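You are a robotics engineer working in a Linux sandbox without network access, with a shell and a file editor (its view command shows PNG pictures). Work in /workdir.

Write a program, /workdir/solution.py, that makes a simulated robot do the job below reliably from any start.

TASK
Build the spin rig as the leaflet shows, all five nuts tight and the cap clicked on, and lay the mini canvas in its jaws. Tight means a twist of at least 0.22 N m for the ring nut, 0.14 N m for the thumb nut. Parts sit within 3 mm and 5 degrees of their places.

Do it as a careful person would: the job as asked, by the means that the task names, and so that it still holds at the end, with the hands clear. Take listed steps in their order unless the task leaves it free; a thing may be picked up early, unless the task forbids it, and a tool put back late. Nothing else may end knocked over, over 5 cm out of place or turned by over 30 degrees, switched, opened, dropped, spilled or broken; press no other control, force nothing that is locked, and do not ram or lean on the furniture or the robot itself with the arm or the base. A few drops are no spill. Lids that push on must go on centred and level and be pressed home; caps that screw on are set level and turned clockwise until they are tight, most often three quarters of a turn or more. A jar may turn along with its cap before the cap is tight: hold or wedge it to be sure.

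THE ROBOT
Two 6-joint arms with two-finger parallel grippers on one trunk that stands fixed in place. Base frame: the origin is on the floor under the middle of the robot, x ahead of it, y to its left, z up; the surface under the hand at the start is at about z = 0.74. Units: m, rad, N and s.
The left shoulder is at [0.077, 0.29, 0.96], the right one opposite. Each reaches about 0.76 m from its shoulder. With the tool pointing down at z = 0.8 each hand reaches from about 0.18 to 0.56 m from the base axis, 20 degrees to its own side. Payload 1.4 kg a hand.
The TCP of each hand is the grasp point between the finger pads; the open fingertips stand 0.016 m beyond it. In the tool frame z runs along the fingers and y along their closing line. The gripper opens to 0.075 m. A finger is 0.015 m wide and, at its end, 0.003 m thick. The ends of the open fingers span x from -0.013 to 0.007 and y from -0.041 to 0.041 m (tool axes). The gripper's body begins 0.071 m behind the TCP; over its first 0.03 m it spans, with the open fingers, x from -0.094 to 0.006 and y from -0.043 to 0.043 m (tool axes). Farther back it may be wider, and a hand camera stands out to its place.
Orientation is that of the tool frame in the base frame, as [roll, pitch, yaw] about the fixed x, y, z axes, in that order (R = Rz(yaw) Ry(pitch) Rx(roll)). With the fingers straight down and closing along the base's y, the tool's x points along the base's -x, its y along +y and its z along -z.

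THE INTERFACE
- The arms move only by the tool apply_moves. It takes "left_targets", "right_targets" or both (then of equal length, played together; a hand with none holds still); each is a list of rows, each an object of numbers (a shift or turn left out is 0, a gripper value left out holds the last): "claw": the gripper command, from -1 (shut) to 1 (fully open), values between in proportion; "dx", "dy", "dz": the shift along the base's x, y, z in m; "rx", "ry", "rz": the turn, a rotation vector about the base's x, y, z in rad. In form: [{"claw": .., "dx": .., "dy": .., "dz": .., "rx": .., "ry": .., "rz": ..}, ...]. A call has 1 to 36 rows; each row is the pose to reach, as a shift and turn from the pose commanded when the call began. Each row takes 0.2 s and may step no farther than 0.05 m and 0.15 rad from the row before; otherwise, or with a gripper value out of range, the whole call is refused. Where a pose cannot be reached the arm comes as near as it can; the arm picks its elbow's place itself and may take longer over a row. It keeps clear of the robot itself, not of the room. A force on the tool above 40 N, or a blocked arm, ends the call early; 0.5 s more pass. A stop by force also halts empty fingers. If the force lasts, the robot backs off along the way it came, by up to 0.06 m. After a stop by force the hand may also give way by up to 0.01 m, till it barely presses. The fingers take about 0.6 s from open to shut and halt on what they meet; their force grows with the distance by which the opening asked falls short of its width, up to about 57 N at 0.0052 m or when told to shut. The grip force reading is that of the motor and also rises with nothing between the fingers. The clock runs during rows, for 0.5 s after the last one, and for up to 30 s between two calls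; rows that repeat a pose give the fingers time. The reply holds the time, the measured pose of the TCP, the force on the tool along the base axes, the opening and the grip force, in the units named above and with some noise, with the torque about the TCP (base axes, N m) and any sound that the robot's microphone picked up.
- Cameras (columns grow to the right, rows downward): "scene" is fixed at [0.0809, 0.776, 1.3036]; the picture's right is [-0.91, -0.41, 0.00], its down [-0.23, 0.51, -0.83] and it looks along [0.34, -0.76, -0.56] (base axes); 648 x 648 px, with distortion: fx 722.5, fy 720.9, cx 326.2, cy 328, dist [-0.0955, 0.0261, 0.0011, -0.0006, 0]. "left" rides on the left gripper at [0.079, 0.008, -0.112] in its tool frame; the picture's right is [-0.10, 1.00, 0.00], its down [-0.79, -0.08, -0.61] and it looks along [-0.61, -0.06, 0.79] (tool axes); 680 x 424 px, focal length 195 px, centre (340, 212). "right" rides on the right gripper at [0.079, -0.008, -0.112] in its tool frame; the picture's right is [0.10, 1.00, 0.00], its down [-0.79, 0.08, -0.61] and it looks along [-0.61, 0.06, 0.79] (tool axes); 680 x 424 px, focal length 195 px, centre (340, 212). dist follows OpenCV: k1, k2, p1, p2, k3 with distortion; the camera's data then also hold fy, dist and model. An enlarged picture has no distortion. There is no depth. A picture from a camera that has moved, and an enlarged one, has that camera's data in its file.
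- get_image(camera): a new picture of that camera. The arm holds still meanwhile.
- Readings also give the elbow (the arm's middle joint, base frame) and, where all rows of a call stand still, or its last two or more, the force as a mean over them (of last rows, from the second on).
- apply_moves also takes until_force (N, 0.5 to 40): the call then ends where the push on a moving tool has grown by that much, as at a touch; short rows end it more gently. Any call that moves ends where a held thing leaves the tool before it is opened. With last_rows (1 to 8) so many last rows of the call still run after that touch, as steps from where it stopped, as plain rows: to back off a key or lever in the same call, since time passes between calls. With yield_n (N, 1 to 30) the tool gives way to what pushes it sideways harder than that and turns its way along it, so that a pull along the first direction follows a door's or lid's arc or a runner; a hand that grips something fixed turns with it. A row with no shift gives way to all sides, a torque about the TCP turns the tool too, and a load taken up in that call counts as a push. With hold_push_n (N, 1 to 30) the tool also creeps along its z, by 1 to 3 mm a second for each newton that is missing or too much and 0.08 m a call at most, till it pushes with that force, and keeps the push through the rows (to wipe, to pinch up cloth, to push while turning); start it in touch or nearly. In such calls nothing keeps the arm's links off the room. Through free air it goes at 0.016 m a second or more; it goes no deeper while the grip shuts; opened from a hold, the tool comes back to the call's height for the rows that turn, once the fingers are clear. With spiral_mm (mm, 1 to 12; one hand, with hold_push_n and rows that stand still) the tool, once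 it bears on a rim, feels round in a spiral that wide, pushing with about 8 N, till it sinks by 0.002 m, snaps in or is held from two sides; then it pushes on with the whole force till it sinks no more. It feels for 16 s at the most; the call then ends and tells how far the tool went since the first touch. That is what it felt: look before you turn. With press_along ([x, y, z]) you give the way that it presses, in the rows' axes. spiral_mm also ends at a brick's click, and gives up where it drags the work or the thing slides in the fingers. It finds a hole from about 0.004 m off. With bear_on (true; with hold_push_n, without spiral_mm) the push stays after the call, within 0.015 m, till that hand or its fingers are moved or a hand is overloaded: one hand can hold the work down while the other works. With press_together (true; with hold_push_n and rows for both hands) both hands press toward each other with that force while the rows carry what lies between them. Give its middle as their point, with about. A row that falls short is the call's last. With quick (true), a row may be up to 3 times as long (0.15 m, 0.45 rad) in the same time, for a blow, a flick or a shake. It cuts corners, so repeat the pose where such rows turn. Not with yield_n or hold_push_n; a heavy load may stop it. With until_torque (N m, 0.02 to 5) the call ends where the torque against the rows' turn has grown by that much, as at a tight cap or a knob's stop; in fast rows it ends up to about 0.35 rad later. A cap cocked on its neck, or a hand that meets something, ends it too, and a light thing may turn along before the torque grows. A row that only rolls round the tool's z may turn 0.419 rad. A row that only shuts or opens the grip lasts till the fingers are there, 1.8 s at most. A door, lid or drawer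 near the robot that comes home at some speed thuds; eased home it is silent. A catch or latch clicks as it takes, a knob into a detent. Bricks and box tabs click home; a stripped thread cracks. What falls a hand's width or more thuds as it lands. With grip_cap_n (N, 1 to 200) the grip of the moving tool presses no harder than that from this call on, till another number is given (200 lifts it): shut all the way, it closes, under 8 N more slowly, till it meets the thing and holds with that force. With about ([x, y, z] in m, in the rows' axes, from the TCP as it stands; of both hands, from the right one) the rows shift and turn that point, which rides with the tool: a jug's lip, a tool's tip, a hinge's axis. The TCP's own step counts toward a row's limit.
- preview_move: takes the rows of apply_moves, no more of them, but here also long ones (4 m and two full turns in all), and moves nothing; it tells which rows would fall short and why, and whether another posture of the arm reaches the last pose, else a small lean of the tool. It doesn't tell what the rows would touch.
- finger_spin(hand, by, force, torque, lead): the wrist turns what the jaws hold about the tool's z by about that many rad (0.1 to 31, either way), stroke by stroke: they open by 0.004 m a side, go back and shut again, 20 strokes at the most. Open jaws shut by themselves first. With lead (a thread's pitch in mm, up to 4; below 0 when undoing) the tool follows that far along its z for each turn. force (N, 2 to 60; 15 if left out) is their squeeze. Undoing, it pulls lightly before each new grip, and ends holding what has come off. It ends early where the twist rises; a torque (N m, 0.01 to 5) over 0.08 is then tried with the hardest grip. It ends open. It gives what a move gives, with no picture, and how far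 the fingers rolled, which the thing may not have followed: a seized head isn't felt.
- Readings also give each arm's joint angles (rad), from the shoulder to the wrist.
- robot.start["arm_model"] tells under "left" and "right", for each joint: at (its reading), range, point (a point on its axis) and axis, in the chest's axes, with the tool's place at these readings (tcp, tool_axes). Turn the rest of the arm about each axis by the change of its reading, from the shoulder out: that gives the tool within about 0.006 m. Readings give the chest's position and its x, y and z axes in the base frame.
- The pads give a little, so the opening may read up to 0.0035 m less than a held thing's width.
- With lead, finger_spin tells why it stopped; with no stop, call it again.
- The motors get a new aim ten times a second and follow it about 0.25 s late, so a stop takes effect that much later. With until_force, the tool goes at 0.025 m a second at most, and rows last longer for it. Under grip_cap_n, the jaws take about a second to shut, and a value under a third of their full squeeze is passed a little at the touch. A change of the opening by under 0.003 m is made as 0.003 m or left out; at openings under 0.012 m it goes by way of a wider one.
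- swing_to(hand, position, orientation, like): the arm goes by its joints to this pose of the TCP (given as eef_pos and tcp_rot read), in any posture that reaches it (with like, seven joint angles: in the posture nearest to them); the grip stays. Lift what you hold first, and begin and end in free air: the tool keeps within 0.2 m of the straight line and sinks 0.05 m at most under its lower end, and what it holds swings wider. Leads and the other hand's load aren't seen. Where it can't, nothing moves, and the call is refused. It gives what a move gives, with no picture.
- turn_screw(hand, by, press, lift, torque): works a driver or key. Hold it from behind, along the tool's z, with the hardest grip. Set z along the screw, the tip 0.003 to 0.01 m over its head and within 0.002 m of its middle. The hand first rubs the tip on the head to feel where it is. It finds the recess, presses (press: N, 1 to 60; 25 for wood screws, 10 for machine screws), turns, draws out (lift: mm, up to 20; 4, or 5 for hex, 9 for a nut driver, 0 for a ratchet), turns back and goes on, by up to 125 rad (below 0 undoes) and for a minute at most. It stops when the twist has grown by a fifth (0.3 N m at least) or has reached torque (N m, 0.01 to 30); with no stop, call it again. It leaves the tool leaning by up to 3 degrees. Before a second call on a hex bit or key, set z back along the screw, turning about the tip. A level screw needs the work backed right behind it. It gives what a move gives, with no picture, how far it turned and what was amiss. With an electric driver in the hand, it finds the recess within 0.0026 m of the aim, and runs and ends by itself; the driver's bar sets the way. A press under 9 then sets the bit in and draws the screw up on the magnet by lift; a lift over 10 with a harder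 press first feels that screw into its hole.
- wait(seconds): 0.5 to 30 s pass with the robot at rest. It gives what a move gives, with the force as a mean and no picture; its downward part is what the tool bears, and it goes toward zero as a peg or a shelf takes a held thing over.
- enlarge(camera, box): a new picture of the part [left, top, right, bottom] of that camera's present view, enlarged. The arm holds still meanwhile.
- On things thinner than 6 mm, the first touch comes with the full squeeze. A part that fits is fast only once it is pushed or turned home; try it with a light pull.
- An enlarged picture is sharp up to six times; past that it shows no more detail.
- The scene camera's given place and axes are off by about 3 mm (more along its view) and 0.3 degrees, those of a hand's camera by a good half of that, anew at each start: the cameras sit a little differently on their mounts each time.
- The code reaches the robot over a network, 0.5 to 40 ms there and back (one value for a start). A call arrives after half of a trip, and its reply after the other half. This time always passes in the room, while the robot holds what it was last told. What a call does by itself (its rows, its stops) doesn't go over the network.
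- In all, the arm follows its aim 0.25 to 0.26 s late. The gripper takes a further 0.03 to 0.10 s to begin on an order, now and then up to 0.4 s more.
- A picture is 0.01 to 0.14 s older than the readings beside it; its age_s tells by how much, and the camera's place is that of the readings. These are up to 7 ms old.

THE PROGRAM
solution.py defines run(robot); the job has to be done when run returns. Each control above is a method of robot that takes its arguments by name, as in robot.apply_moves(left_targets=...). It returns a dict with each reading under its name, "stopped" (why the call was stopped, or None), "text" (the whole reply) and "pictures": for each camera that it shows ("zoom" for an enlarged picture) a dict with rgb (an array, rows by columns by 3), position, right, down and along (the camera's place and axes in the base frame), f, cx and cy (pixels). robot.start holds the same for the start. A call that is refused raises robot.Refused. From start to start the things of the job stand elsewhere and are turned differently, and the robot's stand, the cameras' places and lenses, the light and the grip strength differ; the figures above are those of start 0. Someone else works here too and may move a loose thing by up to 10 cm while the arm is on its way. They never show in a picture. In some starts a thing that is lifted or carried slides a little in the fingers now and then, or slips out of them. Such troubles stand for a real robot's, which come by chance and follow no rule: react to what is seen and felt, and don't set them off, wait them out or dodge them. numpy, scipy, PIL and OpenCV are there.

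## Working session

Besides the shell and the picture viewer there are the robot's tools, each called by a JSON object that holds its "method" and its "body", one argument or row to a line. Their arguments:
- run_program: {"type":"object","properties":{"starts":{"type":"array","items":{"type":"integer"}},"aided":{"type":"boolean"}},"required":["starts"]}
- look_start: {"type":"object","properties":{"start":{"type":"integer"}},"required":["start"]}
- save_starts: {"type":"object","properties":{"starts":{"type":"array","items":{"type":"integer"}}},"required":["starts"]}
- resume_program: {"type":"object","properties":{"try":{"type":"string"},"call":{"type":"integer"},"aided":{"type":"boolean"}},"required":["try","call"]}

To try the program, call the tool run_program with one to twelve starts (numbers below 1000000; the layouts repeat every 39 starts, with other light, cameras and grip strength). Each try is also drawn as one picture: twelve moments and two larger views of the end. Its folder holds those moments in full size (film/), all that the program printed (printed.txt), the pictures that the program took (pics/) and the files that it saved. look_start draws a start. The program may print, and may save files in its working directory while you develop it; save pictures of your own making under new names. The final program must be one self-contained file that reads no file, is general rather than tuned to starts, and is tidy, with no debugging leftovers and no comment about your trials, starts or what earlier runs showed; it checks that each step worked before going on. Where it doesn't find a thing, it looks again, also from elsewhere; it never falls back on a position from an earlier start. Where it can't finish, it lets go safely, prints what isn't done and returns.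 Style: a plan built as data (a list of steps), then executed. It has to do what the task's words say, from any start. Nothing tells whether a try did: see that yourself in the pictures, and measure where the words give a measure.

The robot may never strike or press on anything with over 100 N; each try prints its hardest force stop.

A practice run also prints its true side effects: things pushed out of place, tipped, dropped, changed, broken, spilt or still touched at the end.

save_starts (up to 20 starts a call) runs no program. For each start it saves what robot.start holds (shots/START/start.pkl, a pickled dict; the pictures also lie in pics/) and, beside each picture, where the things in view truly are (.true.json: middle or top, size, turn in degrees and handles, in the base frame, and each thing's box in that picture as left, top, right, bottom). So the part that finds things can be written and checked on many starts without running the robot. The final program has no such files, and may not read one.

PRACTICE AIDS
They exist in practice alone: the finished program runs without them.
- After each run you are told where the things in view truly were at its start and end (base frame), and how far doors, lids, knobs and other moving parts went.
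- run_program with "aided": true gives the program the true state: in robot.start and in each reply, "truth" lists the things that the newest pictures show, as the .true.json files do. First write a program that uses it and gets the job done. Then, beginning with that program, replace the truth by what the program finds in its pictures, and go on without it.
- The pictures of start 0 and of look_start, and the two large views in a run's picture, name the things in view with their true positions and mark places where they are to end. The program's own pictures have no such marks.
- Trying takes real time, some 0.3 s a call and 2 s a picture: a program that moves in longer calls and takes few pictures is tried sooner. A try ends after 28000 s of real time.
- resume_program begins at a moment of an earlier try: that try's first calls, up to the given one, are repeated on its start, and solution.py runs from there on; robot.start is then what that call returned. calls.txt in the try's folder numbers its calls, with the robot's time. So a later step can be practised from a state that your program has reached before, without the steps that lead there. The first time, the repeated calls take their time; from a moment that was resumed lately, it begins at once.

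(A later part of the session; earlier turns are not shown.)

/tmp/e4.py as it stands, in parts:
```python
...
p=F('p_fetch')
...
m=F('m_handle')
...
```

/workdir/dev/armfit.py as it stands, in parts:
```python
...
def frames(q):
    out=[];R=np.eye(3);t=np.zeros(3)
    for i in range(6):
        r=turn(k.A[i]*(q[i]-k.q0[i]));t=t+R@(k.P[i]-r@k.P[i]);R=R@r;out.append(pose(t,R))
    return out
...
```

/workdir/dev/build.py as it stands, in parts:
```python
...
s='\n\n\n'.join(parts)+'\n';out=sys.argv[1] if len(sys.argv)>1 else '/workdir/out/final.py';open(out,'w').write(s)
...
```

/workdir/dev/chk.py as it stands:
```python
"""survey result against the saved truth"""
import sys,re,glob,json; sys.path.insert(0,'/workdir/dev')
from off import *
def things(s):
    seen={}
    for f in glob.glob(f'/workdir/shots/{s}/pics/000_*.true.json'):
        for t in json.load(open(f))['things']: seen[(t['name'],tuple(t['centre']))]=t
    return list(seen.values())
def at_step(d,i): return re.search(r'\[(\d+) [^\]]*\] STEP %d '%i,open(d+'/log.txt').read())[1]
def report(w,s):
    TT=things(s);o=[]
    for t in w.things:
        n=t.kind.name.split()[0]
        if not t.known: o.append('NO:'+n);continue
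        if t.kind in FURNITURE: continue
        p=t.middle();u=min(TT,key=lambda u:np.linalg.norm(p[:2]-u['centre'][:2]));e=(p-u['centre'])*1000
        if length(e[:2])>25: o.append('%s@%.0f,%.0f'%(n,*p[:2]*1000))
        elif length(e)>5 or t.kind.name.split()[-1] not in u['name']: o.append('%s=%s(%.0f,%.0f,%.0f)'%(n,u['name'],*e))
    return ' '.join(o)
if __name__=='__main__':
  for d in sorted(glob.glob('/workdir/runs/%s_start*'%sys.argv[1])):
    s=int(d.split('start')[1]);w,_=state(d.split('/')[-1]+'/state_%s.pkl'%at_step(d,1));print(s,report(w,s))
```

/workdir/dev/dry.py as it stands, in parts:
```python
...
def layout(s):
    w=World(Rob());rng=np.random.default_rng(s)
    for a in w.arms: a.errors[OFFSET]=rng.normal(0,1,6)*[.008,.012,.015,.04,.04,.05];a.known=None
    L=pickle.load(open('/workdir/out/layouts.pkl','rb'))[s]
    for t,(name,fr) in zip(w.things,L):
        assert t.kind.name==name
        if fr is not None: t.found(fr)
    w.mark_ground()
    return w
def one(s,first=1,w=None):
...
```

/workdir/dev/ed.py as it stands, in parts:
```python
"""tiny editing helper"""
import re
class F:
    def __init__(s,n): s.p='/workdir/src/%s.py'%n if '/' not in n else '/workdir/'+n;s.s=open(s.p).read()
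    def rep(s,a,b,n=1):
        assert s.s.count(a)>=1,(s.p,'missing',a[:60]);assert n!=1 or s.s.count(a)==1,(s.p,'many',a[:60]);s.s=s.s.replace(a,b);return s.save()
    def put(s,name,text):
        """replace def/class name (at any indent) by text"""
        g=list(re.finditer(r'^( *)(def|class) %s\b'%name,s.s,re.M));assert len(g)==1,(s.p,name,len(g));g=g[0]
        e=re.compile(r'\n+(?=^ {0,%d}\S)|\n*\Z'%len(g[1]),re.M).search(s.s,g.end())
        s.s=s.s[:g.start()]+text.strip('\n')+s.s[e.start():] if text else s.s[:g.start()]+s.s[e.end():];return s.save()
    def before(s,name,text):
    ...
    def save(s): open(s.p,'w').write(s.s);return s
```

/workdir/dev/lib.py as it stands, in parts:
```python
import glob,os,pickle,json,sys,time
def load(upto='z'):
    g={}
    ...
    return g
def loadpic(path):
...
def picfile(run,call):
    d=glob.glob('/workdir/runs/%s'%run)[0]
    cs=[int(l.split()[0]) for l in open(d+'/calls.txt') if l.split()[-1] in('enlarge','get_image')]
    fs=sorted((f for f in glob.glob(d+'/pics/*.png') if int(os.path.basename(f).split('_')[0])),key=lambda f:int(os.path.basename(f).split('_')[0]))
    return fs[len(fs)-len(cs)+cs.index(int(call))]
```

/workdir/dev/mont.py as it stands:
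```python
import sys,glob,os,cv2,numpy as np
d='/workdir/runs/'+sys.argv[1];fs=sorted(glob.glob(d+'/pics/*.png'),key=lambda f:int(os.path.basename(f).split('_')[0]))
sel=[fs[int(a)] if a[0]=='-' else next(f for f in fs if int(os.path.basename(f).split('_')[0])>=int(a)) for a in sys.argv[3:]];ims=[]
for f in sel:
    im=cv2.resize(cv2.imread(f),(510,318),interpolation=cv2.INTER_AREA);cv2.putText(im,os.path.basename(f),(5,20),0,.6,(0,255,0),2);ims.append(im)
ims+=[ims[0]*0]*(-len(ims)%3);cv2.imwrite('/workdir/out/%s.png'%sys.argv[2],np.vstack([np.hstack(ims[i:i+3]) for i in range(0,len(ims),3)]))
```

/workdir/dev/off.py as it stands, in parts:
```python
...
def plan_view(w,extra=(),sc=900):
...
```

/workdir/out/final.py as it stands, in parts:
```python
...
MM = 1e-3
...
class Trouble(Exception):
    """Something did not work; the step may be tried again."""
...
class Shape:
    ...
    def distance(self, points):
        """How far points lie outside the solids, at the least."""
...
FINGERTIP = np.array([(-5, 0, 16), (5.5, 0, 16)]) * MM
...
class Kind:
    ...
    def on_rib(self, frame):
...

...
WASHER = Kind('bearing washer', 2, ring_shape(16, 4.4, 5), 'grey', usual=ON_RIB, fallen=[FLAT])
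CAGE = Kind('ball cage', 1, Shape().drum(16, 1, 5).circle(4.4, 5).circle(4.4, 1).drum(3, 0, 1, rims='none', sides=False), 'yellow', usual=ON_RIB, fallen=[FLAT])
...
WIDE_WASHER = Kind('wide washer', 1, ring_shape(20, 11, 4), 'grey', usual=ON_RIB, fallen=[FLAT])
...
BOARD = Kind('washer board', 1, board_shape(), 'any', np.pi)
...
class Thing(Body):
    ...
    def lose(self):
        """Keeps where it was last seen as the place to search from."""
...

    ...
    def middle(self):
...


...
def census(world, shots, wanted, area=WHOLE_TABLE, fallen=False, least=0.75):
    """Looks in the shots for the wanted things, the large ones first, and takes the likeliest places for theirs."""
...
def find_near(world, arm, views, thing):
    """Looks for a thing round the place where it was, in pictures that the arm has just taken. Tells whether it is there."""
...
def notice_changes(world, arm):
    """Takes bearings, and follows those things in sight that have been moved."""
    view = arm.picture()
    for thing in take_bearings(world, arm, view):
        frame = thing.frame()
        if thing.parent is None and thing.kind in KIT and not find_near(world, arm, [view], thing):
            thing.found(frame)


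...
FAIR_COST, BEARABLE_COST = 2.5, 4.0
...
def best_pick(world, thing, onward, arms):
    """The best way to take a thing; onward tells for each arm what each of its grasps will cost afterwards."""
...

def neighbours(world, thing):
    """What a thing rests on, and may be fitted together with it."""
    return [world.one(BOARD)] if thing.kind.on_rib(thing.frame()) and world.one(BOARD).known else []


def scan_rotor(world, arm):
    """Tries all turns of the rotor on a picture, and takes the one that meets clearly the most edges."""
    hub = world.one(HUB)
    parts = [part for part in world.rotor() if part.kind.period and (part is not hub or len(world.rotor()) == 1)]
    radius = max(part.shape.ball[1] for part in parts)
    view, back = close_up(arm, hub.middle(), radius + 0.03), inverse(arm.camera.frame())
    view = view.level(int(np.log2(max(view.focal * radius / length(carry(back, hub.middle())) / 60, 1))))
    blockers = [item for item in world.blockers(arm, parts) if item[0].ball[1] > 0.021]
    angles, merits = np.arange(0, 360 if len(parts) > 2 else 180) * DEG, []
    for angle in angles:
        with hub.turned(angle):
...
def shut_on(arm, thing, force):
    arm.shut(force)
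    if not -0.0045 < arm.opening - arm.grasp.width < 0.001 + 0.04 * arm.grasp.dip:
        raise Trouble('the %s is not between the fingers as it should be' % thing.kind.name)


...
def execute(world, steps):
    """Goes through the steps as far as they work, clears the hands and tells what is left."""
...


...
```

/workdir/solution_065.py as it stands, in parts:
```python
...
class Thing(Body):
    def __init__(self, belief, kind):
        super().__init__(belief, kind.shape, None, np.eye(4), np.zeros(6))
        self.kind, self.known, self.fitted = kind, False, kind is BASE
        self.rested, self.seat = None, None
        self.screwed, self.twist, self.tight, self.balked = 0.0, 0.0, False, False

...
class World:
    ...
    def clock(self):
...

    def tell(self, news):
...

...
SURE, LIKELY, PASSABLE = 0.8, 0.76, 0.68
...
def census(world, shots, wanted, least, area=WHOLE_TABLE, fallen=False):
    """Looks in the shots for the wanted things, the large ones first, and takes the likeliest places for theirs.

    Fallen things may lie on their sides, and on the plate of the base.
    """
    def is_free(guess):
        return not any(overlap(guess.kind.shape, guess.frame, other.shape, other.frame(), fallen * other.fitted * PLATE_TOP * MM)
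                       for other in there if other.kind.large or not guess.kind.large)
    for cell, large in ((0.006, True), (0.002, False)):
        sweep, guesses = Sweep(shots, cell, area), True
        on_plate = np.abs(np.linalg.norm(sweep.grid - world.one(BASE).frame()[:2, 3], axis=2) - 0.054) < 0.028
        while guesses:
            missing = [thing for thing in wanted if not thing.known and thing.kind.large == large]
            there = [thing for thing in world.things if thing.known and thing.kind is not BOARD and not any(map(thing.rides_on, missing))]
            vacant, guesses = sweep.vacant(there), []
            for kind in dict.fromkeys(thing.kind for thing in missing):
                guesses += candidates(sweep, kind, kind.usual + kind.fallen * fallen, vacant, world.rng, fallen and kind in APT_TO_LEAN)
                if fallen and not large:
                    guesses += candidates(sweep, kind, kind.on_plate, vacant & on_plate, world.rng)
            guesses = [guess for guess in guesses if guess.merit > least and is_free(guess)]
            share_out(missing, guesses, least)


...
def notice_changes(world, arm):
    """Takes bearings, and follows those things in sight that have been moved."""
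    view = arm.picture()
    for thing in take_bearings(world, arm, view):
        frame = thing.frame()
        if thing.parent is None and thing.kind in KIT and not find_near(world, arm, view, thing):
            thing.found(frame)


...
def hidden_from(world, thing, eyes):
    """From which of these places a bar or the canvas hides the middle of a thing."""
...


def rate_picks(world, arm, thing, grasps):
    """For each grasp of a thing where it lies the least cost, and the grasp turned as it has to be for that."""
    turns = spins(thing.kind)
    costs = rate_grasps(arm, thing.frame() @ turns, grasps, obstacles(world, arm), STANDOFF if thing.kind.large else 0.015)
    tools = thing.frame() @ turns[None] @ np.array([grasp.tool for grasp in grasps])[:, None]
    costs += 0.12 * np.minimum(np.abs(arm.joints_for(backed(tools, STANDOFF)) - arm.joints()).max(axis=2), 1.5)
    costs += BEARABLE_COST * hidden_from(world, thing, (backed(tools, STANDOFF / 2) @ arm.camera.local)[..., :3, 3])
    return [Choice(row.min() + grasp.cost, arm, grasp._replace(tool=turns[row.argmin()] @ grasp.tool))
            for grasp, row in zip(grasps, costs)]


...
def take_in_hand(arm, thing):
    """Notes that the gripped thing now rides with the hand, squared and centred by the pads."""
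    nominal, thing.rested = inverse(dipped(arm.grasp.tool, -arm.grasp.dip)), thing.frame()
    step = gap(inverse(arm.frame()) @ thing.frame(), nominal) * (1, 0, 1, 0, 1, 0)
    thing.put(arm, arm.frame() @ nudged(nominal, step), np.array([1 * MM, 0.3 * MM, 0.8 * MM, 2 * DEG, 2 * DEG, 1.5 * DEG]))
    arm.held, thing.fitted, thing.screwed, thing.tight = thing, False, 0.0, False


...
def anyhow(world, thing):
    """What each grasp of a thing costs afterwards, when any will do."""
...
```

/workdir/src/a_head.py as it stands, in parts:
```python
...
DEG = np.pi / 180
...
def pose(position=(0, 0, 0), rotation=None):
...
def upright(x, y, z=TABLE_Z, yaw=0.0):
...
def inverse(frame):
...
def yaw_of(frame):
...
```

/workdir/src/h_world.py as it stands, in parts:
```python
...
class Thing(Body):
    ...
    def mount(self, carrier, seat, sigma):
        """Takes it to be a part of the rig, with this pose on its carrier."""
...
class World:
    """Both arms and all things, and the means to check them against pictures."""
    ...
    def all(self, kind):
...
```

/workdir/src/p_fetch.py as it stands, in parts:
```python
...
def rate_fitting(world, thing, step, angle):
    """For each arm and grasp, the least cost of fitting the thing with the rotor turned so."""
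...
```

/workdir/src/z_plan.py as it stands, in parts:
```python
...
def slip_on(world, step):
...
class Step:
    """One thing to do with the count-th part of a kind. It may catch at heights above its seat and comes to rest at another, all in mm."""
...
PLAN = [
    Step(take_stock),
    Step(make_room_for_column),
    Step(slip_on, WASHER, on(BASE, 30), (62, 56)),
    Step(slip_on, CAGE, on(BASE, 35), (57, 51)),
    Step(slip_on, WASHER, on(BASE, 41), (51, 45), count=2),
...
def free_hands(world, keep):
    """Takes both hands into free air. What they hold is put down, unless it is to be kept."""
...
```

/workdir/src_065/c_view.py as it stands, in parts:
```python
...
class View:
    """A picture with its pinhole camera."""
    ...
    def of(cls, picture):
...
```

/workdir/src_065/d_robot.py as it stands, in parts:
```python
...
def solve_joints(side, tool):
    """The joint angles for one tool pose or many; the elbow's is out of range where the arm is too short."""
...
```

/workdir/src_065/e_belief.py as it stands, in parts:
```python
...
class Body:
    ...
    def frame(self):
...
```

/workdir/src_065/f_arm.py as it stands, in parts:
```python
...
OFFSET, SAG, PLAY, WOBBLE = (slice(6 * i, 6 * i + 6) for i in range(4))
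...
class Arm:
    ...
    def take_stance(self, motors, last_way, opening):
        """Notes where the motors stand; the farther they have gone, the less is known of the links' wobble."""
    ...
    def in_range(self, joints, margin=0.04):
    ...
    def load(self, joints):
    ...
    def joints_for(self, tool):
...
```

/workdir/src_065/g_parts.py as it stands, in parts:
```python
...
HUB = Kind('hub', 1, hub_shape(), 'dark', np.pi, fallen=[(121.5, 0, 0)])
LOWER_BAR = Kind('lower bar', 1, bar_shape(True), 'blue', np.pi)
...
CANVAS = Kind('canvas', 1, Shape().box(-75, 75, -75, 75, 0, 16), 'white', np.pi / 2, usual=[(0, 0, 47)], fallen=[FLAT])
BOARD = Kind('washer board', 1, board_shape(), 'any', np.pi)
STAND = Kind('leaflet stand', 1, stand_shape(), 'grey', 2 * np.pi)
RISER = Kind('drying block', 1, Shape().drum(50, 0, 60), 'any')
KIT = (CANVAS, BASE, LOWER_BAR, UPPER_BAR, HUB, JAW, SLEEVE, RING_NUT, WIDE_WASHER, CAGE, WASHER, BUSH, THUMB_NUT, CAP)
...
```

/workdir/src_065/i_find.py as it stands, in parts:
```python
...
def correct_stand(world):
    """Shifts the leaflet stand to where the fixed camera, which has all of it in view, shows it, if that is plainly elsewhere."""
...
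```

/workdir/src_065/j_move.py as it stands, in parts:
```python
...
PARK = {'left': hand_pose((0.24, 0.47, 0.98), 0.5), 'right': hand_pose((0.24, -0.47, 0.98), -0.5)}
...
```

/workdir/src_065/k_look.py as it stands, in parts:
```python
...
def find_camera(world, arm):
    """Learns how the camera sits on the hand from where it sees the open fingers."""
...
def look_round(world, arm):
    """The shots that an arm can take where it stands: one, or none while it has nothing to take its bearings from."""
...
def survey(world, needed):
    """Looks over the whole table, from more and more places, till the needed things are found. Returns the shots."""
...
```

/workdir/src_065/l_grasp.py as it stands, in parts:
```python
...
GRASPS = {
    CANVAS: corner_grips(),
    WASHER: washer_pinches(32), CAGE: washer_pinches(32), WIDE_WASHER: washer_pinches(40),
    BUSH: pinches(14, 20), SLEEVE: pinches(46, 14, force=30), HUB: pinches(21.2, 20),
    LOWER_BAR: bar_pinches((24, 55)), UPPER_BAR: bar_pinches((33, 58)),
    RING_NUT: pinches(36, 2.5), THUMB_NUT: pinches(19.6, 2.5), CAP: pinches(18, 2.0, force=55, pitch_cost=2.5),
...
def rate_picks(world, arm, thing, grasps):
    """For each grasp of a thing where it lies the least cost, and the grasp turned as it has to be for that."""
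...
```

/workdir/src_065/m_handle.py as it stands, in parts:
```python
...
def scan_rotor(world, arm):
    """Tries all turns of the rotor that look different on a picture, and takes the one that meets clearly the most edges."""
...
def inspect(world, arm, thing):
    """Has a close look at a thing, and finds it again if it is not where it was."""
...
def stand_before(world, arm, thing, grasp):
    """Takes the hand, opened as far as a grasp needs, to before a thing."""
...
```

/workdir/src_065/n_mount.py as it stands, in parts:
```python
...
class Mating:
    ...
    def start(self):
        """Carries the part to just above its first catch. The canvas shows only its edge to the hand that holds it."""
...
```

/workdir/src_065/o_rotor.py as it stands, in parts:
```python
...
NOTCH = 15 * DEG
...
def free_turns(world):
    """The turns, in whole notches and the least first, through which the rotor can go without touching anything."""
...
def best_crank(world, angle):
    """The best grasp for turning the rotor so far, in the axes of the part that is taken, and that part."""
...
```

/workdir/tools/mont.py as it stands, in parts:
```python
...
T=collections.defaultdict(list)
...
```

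View /workdir/out/a.png

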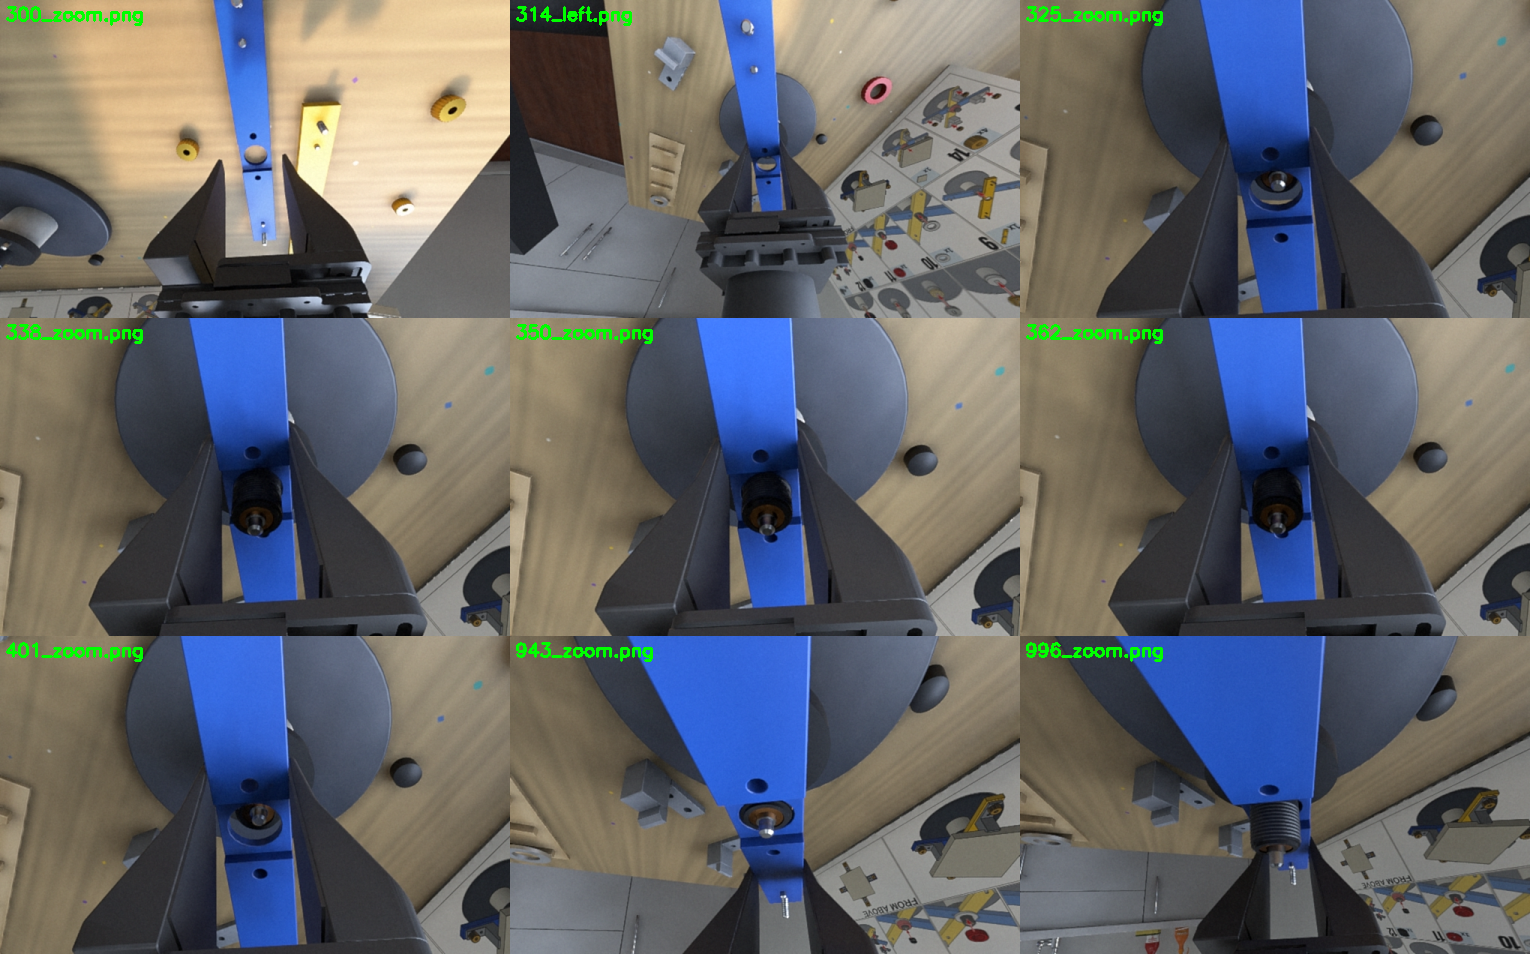

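```bash
cd /workdir; python - <<'E'
import json,glob,os,numpy as np
fs=sorted(glob.glob('/workdir/runs/065_start203/pics/*.json'),key=lambda f:int(os.path.basename(f).split('_')[0]))
for f in fs:
    n=int(os.path.basename(f).split('_')[0]);j=json.load(open(f))
    if n in (293,294,338,362,392,943,996) or n>400 and n%37<2:
        M=np.array([[-.1,1,0],[-.79,-.08,-.61],[-.61,-.06,.79]]);R=np.array([j['right'],j['down'],j['along']]).T@M
        print(n,np.round(j['position'],3),round(np.degrees(np.arctan2(R[1,1],R[0,1])+np.pi/2)%180),end=' | ')
E
python dev/mont.py 065_start203 a 262 280 289 293 294 -2; cat > /tmp/b.py <<'E'
import sys,pickle; sys.path.insert(0,'/workdir/dev')
from dry import *
print(one(12))
E
nohup python /tmp/b.py > /tmp/b.out 2>&1 &
```

```text
293 [ 0.356 -0.052  0.954] 56 | 294 [ 0.356 -0.052  0.954] 56 | 338 [0.388 0.123 0.929] 129 | 362 [0.387 0.122 0.929] 129 | 392 [0.387 0.121 0.93 ] 129 | 407 [0.388 0.121 0.955] 129 | 444 [0.39  0.119 0.931] 129 | 556 [0.382 0.119 0.93 ] 131 | 630 [0.393 0.108 0.945] 131 | 667 [0.225 0.283 0.887] 11 | 703 [0.404 0.112 0.928] 128 | 741 [0.406 0.11  0.931] 128 | 778 [0.408 0.107 0.932] 128 | 852 [0.431 0.077 0.918] 131 | 888 [0.423 0.085 0.876] 131 | 926 [0.418 0.093 0.918] 130 | 943 [0.42  0.092 0.883] 131 | 963 [0.416 0.09  0.862] 131 | 996 [0.417 0.091 0.852] 131 | 999 [0.416 0.09  0.851] 131 | 
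```

View /workdir/out/a.png

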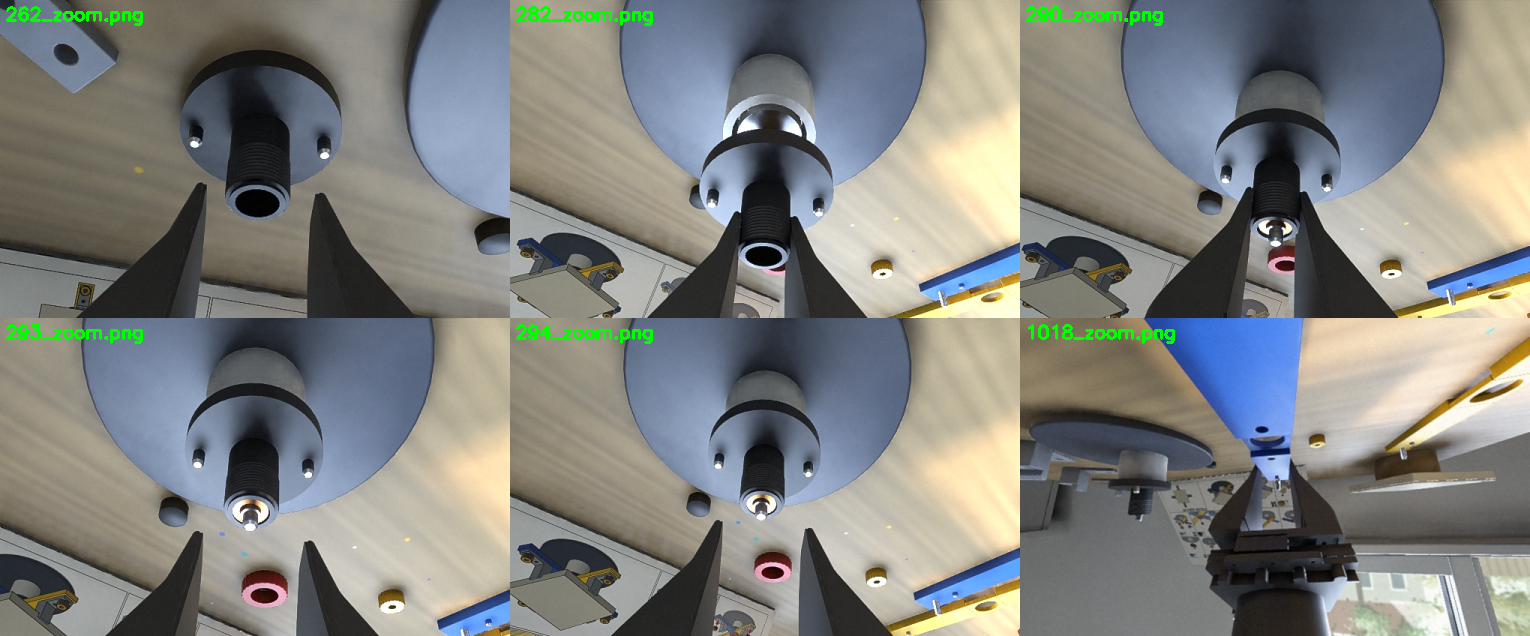

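View /workdir/runs/065_start207/film.png

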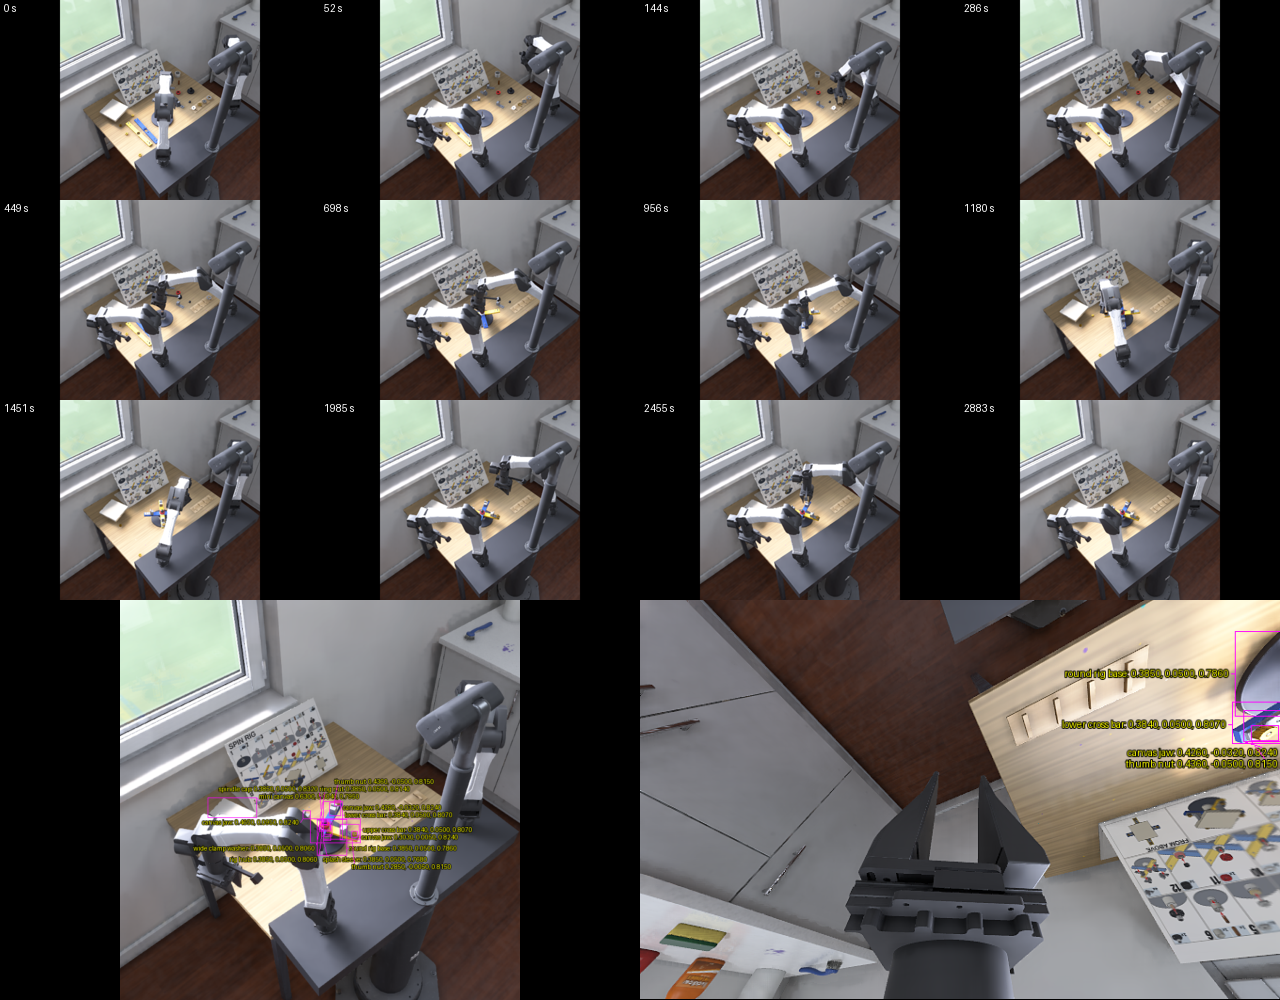

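```bash
cd /workdir; pkill -f /tmp/b.py; sed -n 33,38p src/g_parts.py; python - <<'E'
import sys; sys.path.insert(0,'/workdir/dev')
from ed import F
F('o_rotor').before('turn_rotor','''
def find_pins(world):
    """Has a close look at how the drive pins of the bare hub stand."""
    (cost, arm, grasp, _), hub = best_crank(world, 0.0)
    if cost < np.inf:
        stand_before(world, arm, hub, grasp)
        inspect(world, arm, hub)
        scan_rotor(world, arm)
        inspect(world, arm, hub)
''')
f=F('z_plan')
f.before('screw_on','''
def key_on(world, step):
    """Slips a bar onto the drive pins. It hides them meanwhile, so after a miss it is put down and they are looked at anew."""
    if world.pins_hidden:
        free_hands(world, keep=False)
        find_pins(world)
    world.pins_hidden = True
    slip_on(world, step)
''')
f.rep("Step(slip_on, LOWER_BAR,","Step(key_on, LOWER_BAR,")
F('h_world').rep("self.spared, self.base_slid, self.ground = [], False, None","self.spared, self.ground, self.base_slid, self.pins_hidden = [], None, False, False")
E
cat > dev/can.py <<'E'
import sys,pickle; sys.path.insert(0,'/workdir/dev')
from dry import *
from collections import Counter
def built(L,yaw,seed):
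    w=layout(L);rng=np.random.default_rng(seed);m.LOG=lambda *a:None
    for a in w.arms: a.errors[OFFSET]=rng.normal(0,1,6)*[.008,.012,.015,.04,.04,.05];a.known=None
    for st in PLAN[2:22]:
        if st.kind:
            t=next(t for t in w.all(st.kind) if not t.fitted);s=st.seats[(st.count-1)%len(st.seats)];t.mount(w.one(s.carrier),s.frames[0],np.zeros(6))
            if st.kind is HUB: t.local=t.local@upright(0,0,0,yaw*DEG-yaw_of(t.frame()))
    for a in w.arms: a.take_stance(a.in_range(a.joints_for(PARK[a.side])),np.zeros(6),0.075)
    return w
if __name__=='__main__':
  for seed in range(6):
    w=built(12,117,seed);c=w.one(CANVAS);a=w.arms[0];G=GRASPS[CANVAS]
    if not seed: print(c.frame()[:3,3],yaw_of(c.frame())/DEG,w.one(STAND).frame()[:3,3],len(free_turns(w)))
    picks=np.array([p.cost for p in rate_picks(w,a,c,G)]).reshape(5,9,2).min(0)
    fit=np.min([rate_fitting(w,c,PLAN[22],k*NOTCH)[a] for k in range(6)],0).reshape(5,9,2)[0]
    print(seed,np.round(a.errors[OFFSET],2),'pick',np.round(picks.T,1).tolist(),'fit',np.round(fit.T,1).tolist())
  cv2.imwrite('/workdir/out/a.png',plan_view(w,sc=500))
E
time python dev/can.py 2>&1 | sed 's/inf/-/g;s/,//g'; python dev/mont.py 065_start207 b 8 10 12 14 16 18
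```

```text
def board_shape():
    shape = Shape().box(-107.5, 107.5, -29, 29, 0, 4)
    for x in RIBS:
        shape.box(x - 3, x + 3, -23, 23, 4, 12)
    return shape

[0.6 0.3 0.8] 20.297243965289148 [ 0.6 -0.   0.7] 25
0 [ 0. -0.  0.  0. -0.  0.] pick [[- - 1.5 1.0 1.5 2.4 - - 2.7] [- - - 1.6 2.4 - - 2.6 2.4]] fit [[- 2.7 1.5 1.4 1.3 1.3 1.3 1.0 0.9] [- - - - - - - - -]]
1 [ 0.   0.   0.  -0.1  0.   0. ] pick [[- - 1.2 1.0 1.4 2.4 - - 2.7] [- - - 1.5 2.4 - - 2.5 2.4]] fit [[- 2.7 1.4 1.0 0.9 0.9 0.8 0.8 0.8] [- - - - - - - - -]]
2 [ 0.  -0.  -0.  -0.1  0.1  0.1] pick [[- - 1.1 1.0 1.3 2.1 2.7 2.9 2.7] [- - - 1.5 2.4 2.8 2.7 2.2 2.4]] fit [[- 2.7 1.5 1.0 0.8 0.8 0.8 0.8 0.7] [- - - - - - - - -]]
3 [ 0. -0.  0. -0. -0. -0.] pick [[- - 1.5 1.0 1.4 2.4 - - 2.7] [- - - 1.6 2.4 - - 2.6 2.4]] fit [[- 2.7 1.5 1.4 1.3 1.3 1.1 1.0 0.9] [- - - - - - - - -]]
4 [-0.  -0.   0.   0.  -0.1 -0. ] pick [[- - 1.7 1.1 1.7 2.5 - - 2.8] [- - - 1.8 2.5 - - 2.6 2.4]] fit [[- 2.7 1.7 1.5 1.5 1.5 1.5 1.4 1.1] [- - - - - - - - -]]
5 [-0.  -0.  -0.   0.   0.1  0. ] pick [[- - 1.2 1.1 1.6 2.5 - - 2.8] [- - - 1.7 2.5 - - 2.6 2.4]] fit [[- 2.7 1.4 1.3 0.8 0.8 0.8 0.8 0.8] [- - - - - - - - -]]
real	0m6.235s
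user	0m6.163s
sys	0m0.072s
```

View /workdir/out/a.png

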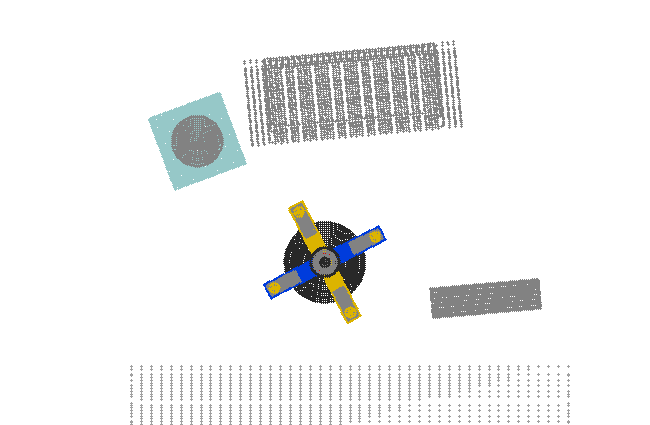

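{"method": "save_starts", "body": {
  "starts": [207,195,196,197,198,199,200,201,203,210,214,216]
}}

```text
shots/207: start.pkl, pics/000_scene.true.json, pics/000_right.true.json, pics/000_left.true.json
shots/195: start.pkl, pics/000_scene.true.json, pics/000_right.true.json, pics/000_left.true.json
shots/196: start.pkl, pics/000_scene.true.json, pics/000_right.true.json, pics/000_left.true.json
shots/197: start.pkl, pics/000_scene.true.json, pics/000_right.true.json, pics/000_left.true.json
shots/198: start.pkl, pics/000_scene.true.json, pics/000_right.true.json, pics/000_left.true.json
shots/199: start.pkl, pics/000_scene.true.json, pics/000_right.true.json, pics/000_left.true.json
shots/200: start.pkl, pics/000_scene.true.json, pics/000_right.true.json, pics/000_left.true.json
shots/201: start.pkl, pics/000_scene.true.json, pics/000_right.true.json, pics/000_left.true.json
shots/203: start.pkl, pics/000_scene.true.json, pics/000_right.true.json, pics/000_left.true.json
shots/210: start.pkl, pics/000_scene.true.json, pics/000_right.true.json, pics/000_left.true.json
shots/214: start.pkl, pics/000_scene.true.json, pics/000_right.true.json, pics/000_left.true.json
shots/216: start.pkl, pics/000_scene.true.json, pics/000_right.true.json, pics/000_left.true.json
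```

```bash
cd /workdir; cat > dev/replay2.py <<'E'
"""replays the survey of a clean run on its pictures"""
import sys; sys.path.insert(0,'/workdir/dev')
from off import *
import lib,os,time,itertools,pickle
class Out(Exception): pass
def replay(s):
    class Rob: start=pickle.load(open('/workdir/shots/%d/start.pkl'%s,'rb'));n=0
    d='/workdir/runs/065_start%d'%s;w=World(Rob());mounts=[a.camera.local.copy() for a in w.arms];m.LOG=lambda *a:None
    fs=[f for f in sorted(glob.glob(d+'/pics/*.png'),key=lambda f:int(os.path.basename(f).split('_')[0])) if '/000_' not in f]
    for a,f in zip(w.arms,fs):
        a.picture=lambda box=None,f=f:View.of(lib.loadpic(f));find_camera(w,a)
    fs=list(itertools.takewhile(lambda f:'zoom' not in f,fs[2:]))[:-1]
    groups=[list(g) for _,g in itertools.groupby(fs,key=lambda f:'left' in f)];allshots=[];n=len(groups)
    def tour(world,vp):
        if len(groups)<2: raise Out
        shots=[]
        for i,a in enumerate(w.arms):
            for f in groups.pop(0):
                p=lib.loadpic(f);cam=pose(p['position'],Rotation.from_matrix(np.column_stack([p['right'],p['down'],p['along']])).as_matrix())
                q=solve_joints(a.side,cam@inverse(mounts[i]));a.take_stance(q,np.sign(q-a.motors),0.075);v=View.of(p);a.picture=lambda box=None:v
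                shots+=m.look_round(w,a)
            a.take_stance(a.in_range(a.joints_for(PARK[a.side])),np.zeros(6),0.075)
        allshots.extend(shots)
        return shots
    m.tour=tour
    try: m.survey(w,[t for t in w.things if t.kind in KIT])
    except Out: pass
    return w,allshots,n
def brief(f): return '(%.0f,%.0f,%.0f y%.0f)'%(*f[:3,3]*1000,yaw_of(f)/DEG)
if __name__=='__main__':
    ca=m.candidates
    def cand(sweep,kind,*a):
        g=list(ca(sweep,kind,*a))
        if kind in (CANVAS,STAND): print(kind.name,' '.join('%.2f%s'%(x.merit,brief(x.frame)) for x in sorted(g,key=lambda x:-x.merit)[:5]))
        return g
    m.candidates=cand
    w,sh,n=replay(int(sys.argv[1]));print(n,[(k.name,w.one(k).known,brief(w.one(k).frame())) for k in (CANVAS,STAND,RISER)],[t.kind.name for t in w.things if not t.known])
    m.LOG=print;correct_stand(w);print(brief(w.one(STAND).frame()),brief(dict(pickle.load(open('/workdir/out/layouts.pkl','rb'))[int(sys.argv[1])%39])['leaflet stand']))
E
time python dev/replay2.py 207
```

```text
canvas 1.08(624,300,787 y19) 0.62(583,287,787 y19) 0.59(634,264,787 y15) 0.55(645,126,787 y3) 0.54(642,314,787 y20)
leaflet stand 1.05(626,-16,740 y4) 1.05(626,-16,740 y4) 1.00(626,-16,740 y5) 1.00(626,-16,740 y5) 0.95(625,-17,740 y3)
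2 [('canvas', True, '(620,303,787 y20)'), ('leaflet stand', True, '(626,-16,740 y4)'), ('drying block', True, '(620,303,740 y0)')] []
stand [3.  0.2 0.  0.  0.  0. ] 0.07452015267766825
(626,-16,740 y4) (628,-14,740 y5)
real	0m40.605s
user	0m39.779s
sys	0m0.640s
```

View /workdir/out/b.png

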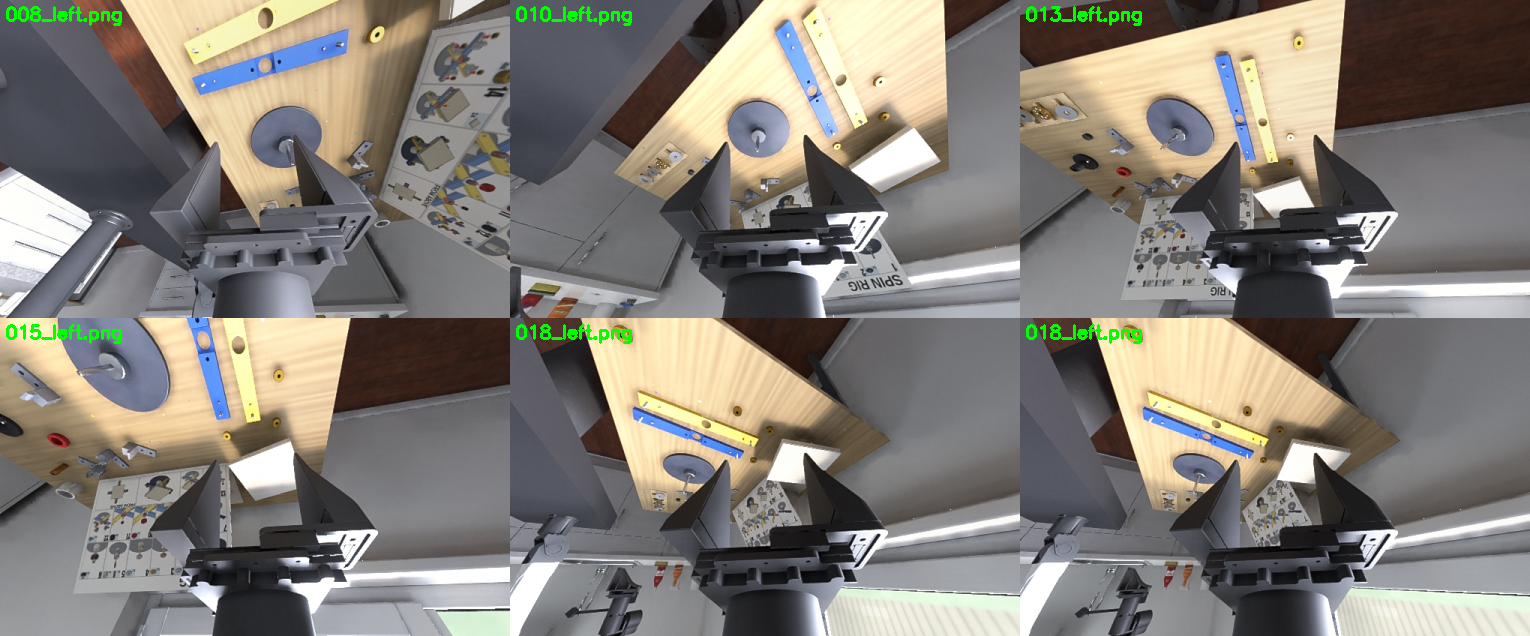

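```bash
cd /workdir; python - <<'E'
import sys; sys.path.insert(0,'/workdir/dev')
from ed import F
f=F('i_find')
f.rep("""            there = [thing for thing in world.things if thing.known and thing.kind is not BOARD and not any(map(thing.rides_on, missing))]
""","""            supports = (BOARD, RISER) if world.one(CANVAS) in missing else (BOARD,)
            there = [thing for thing in world.things if thing.known and thing.kind not in supports and not any(map(thing.rides_on, missing))]
""")
f=F('k_look')
f.rep('''    """Takes bearings, and follows those things in sight that have been moved."""''','''    """Takes bearings, and follows those things on the table that have been moved."""''')
f.rep("if thing.parent is None and thing.kind in KIT and not find_near(world, arm, view, thing):","if thing.parent is None and thing.kind in KIT and thing.kind is not CANVAS and not find_near(world, arm, view, thing):")
f=F('m_handle')
f.put('neighbours','')
f.rep("""        raise Trouble('the %s is not between the fingers as it should be'""","""        thing.missed.append(arm.frame()[:3, 1])
        raise Trouble('the %s is not between the fingers as it should be'""")
f.rep("    arm.held, thing.fitted, thing.screwed, thing.tight = thing, False, 0.0, False\n","    arm.held, thing.fitted, thing.screwed, thing.tight, thing.missed = thing, False, 0.0, False, []\n")
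F('h_world').rep("        self.rested, self.seat = None, None\n","        self.rested, self.seat, self.missed = None, None, []\n")
f=F('l_grasp')
f.before('rate_picks','''
def neighbours(world, thing):
    """What a thing rests on, and may be fitted together with it."""
    return [world.one(BOARD)] if thing.kind.on_rib(thing.frame()) and world.one(BOARD).known else []


def rate_shutting(world, thing, tools, width):
    """The cost of shutting the fingers in these poses: along a line on which they have missed the thing, or onto the rib under it."""
    costs = sum(np.abs(tools[..., :3, 1] @ line) > 0.9 for line in thing.missed) + np.zeros(tools.shape[:2])
    tips = np.array([(x, y, z, 1) for x, _, z in np.linspace(*FINGERTIP, 3) for y in (-width / 2, width / 2)])
    for board in neighbours(world, thing):
        points = np.einsum('gtij,pj->gtpi', (inverse(board.frame()) @ tools)[..., :3, :], tips)
        costs += 2 * (board.shape.distance(points.reshape(-1, 3)) < 0.2 * MM).reshape(points.shape[:3]).any(axis=2)
    return costs
''')
f.rep("""    costs += BEARABLE_COST * hidden_from(""","""    costs += rate_shutting(world, thing, tools, grasps[0].width)
    costs += BEARABLE_COST * hidden_from(""")
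E
python dev/build.py; diff solution_065.py out/final.py | grep -c '^[<>]'
cat > /tmp/a.py <<'E'
import sys; sys.path.insert(0,'/workdir/dev')
from replay2 import *
w,sh,n=replay(207);c=w.one(CANVAS);c.lose();p=c.middle()[:2]
census(w,sh,[c],SURE,(p-.3,p+.3),True);print('refound',c.known,brief(c.frame()))
E
python /tmp/a.py > /tmp/a.out 2>&1 &
cat > /tmp/b.py <<'E'
import sys; sys.path.insert(0,'/workdir/dev')
from dry import *
m.LOG=lambda *a:None
for L in (3,0,5,6,19,21):
    w=layout(L);t=w.one(WIDE_WASHER);b=w.one(BOARD);o=[]
    for x in w.all(WASHER)+w.all(CAGE): x.known=False
    rs=m.rate_shutting
    for f in (lambda *a:0,rs):
        m.rate_shutting=f
        for a in w.arms:
            c=m.best_pick(w,t,anyhow(w,t),[a])
            o.append(c and '%s i%d c%.1f rib%.0f'%(a.side[0],c.index,c.cost,np.degrees(np.arccos(abs((t.frame()@c.grasp.tool)[:3,1]@b.frame()[:3,1])))))
    t.missed.append((t.frame()@c.grasp.tool)[:3,1]);c=m.best_pick(w,t,anyhow(w,t),[a]);print(L,o,'after miss',round(c.cost,1),round(abs((t.frame()@c.grasp.tool)[:3,1]@t.missed[0]),2))
E
python /tmp/b.py; wait; cat /tmp/a.out
cat > solution.py <<'E'
import os,sys,time
sys.path.insert(0,'/workdir/out')
import final
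class Late(BaseException): pass
class Capped:
    def __init__(s,r): s.r,s.t=r,time.time()
    def __getattr__(s,k):
        if k not in('Refused','start') and time.time()-s.t>42*60: raise Late()
        return getattr(s.r,k)
def run(robot):
    w=final.World(Capped(robot));t=time.time();ac,fp=final.accomplish,final.find_pins
    w.pins_hidden=not os.getcwd().endswith('203')
    def ac2(w,s):
        r=ac(w,s);open('steps.txt','a').write('%s %s %.0f s %.1f min\n'%(s,r,w.clock(),(time.time()-t)/60));return r
    def fp2(w):
        y=lambda:round(final.yaw_of(w.one(final.HUB).frame())/final.DEG);a=y();fp(w);w.tell('pins %s -> %s'%(a,y()))
    final.accomplish,final.find_pins=ac2,fp2
    try: final.execute(w,final.PLAN[:12])
    except Late: print('cap')
E
```

```text
unused {'JAW_SEATS', 'STUD_SEATS', 'righting_grasps', 'finger_shape'} [] 3012 lines
56
3 ['l i5 c1.1 rib2', 'r i2 c0.4 rib88', 'l i7 c1.1 rib13', 'r i2 c0.4 rib88'] after miss 0.4 0.87
0 [None, 'r i15 c0.9 rib88', None, 'r i15 c0.9 rib88'] after miss 1.9 1.0
5 [None, 'r i4 c0.7 rib81', None, 'r i4 c0.7 rib81'] after miss 1.0 0.87
6 ['l i5 c1.0 rib41', 'r i2 c0.4 rib86', 'l i5 c1.0 rib41', 'r i2 c0.4 rib86'] after miss 0.4 0.87
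19 [None, 'r i0 c0.4 rib88', None, 'r i0 c0.4 rib88'] after miss 0.4 0.87
21 [None, 'r i2 c0.5 rib89', None, 'r i2 c0.5 rib89'] after miss 0.5 0.87
refound True (624,300,787 y19)
```

```bash
cd /workdir; python - <<'E'
import sys; sys.path.insert(0,'/workdir/dev')
from ed import F
f=F('l_grasp')
f.rep("        costs += 2 * (board.shape.distance(points.reshape(-1, 3)) < 0.2 * MM).reshape(points.shape[:3]).any(axis=2)\n",
"        costs += np.interp(board.shape.distance(points.reshape(-1, 3)).reshape(points.shape[:3]).min(axis=2), (0, 3 * MM), (1.5, 0))\n")
f.rep("or onto the rib under it","or close to the rib under it")
E
python dev/build.py; python /tmp/b.py
```

```text
unused {'STUD_SEATS', 'righting_grasps', 'finger_shape', 'JAW_SEATS'} [] 3012 lines
3 ['l i5 c1.1 rib2', 'r i2 c0.4 rib88', 'l i7 c1.3 rib28', 'r i2 c0.4 rib88'] after miss 0.4 0.87
0 [None, 'r i15 c0.9 rib88', None, 'r i15 c0.9 rib88'] after miss 1.9 1.0
5 [None, 'r i4 c0.7 rib81', None, 'r i15 c1.4 rib69'] after miss 1.4 0.87
6 ['l i5 c1.0 rib41', 'r i2 c0.4 rib86', 'l i5 c1.0 rib41', 'r i2 c0.4 rib86'] after miss 0.4 0.87
19 [None, 'r i0 c0.4 rib88', None, 'r i0 c0.4 rib88'] after miss 0.4 0.87
21 [None, 'r i2 c0.5 rib89', None, 'r i2 c0.5 rib89'] after miss 0.5 0.87
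```

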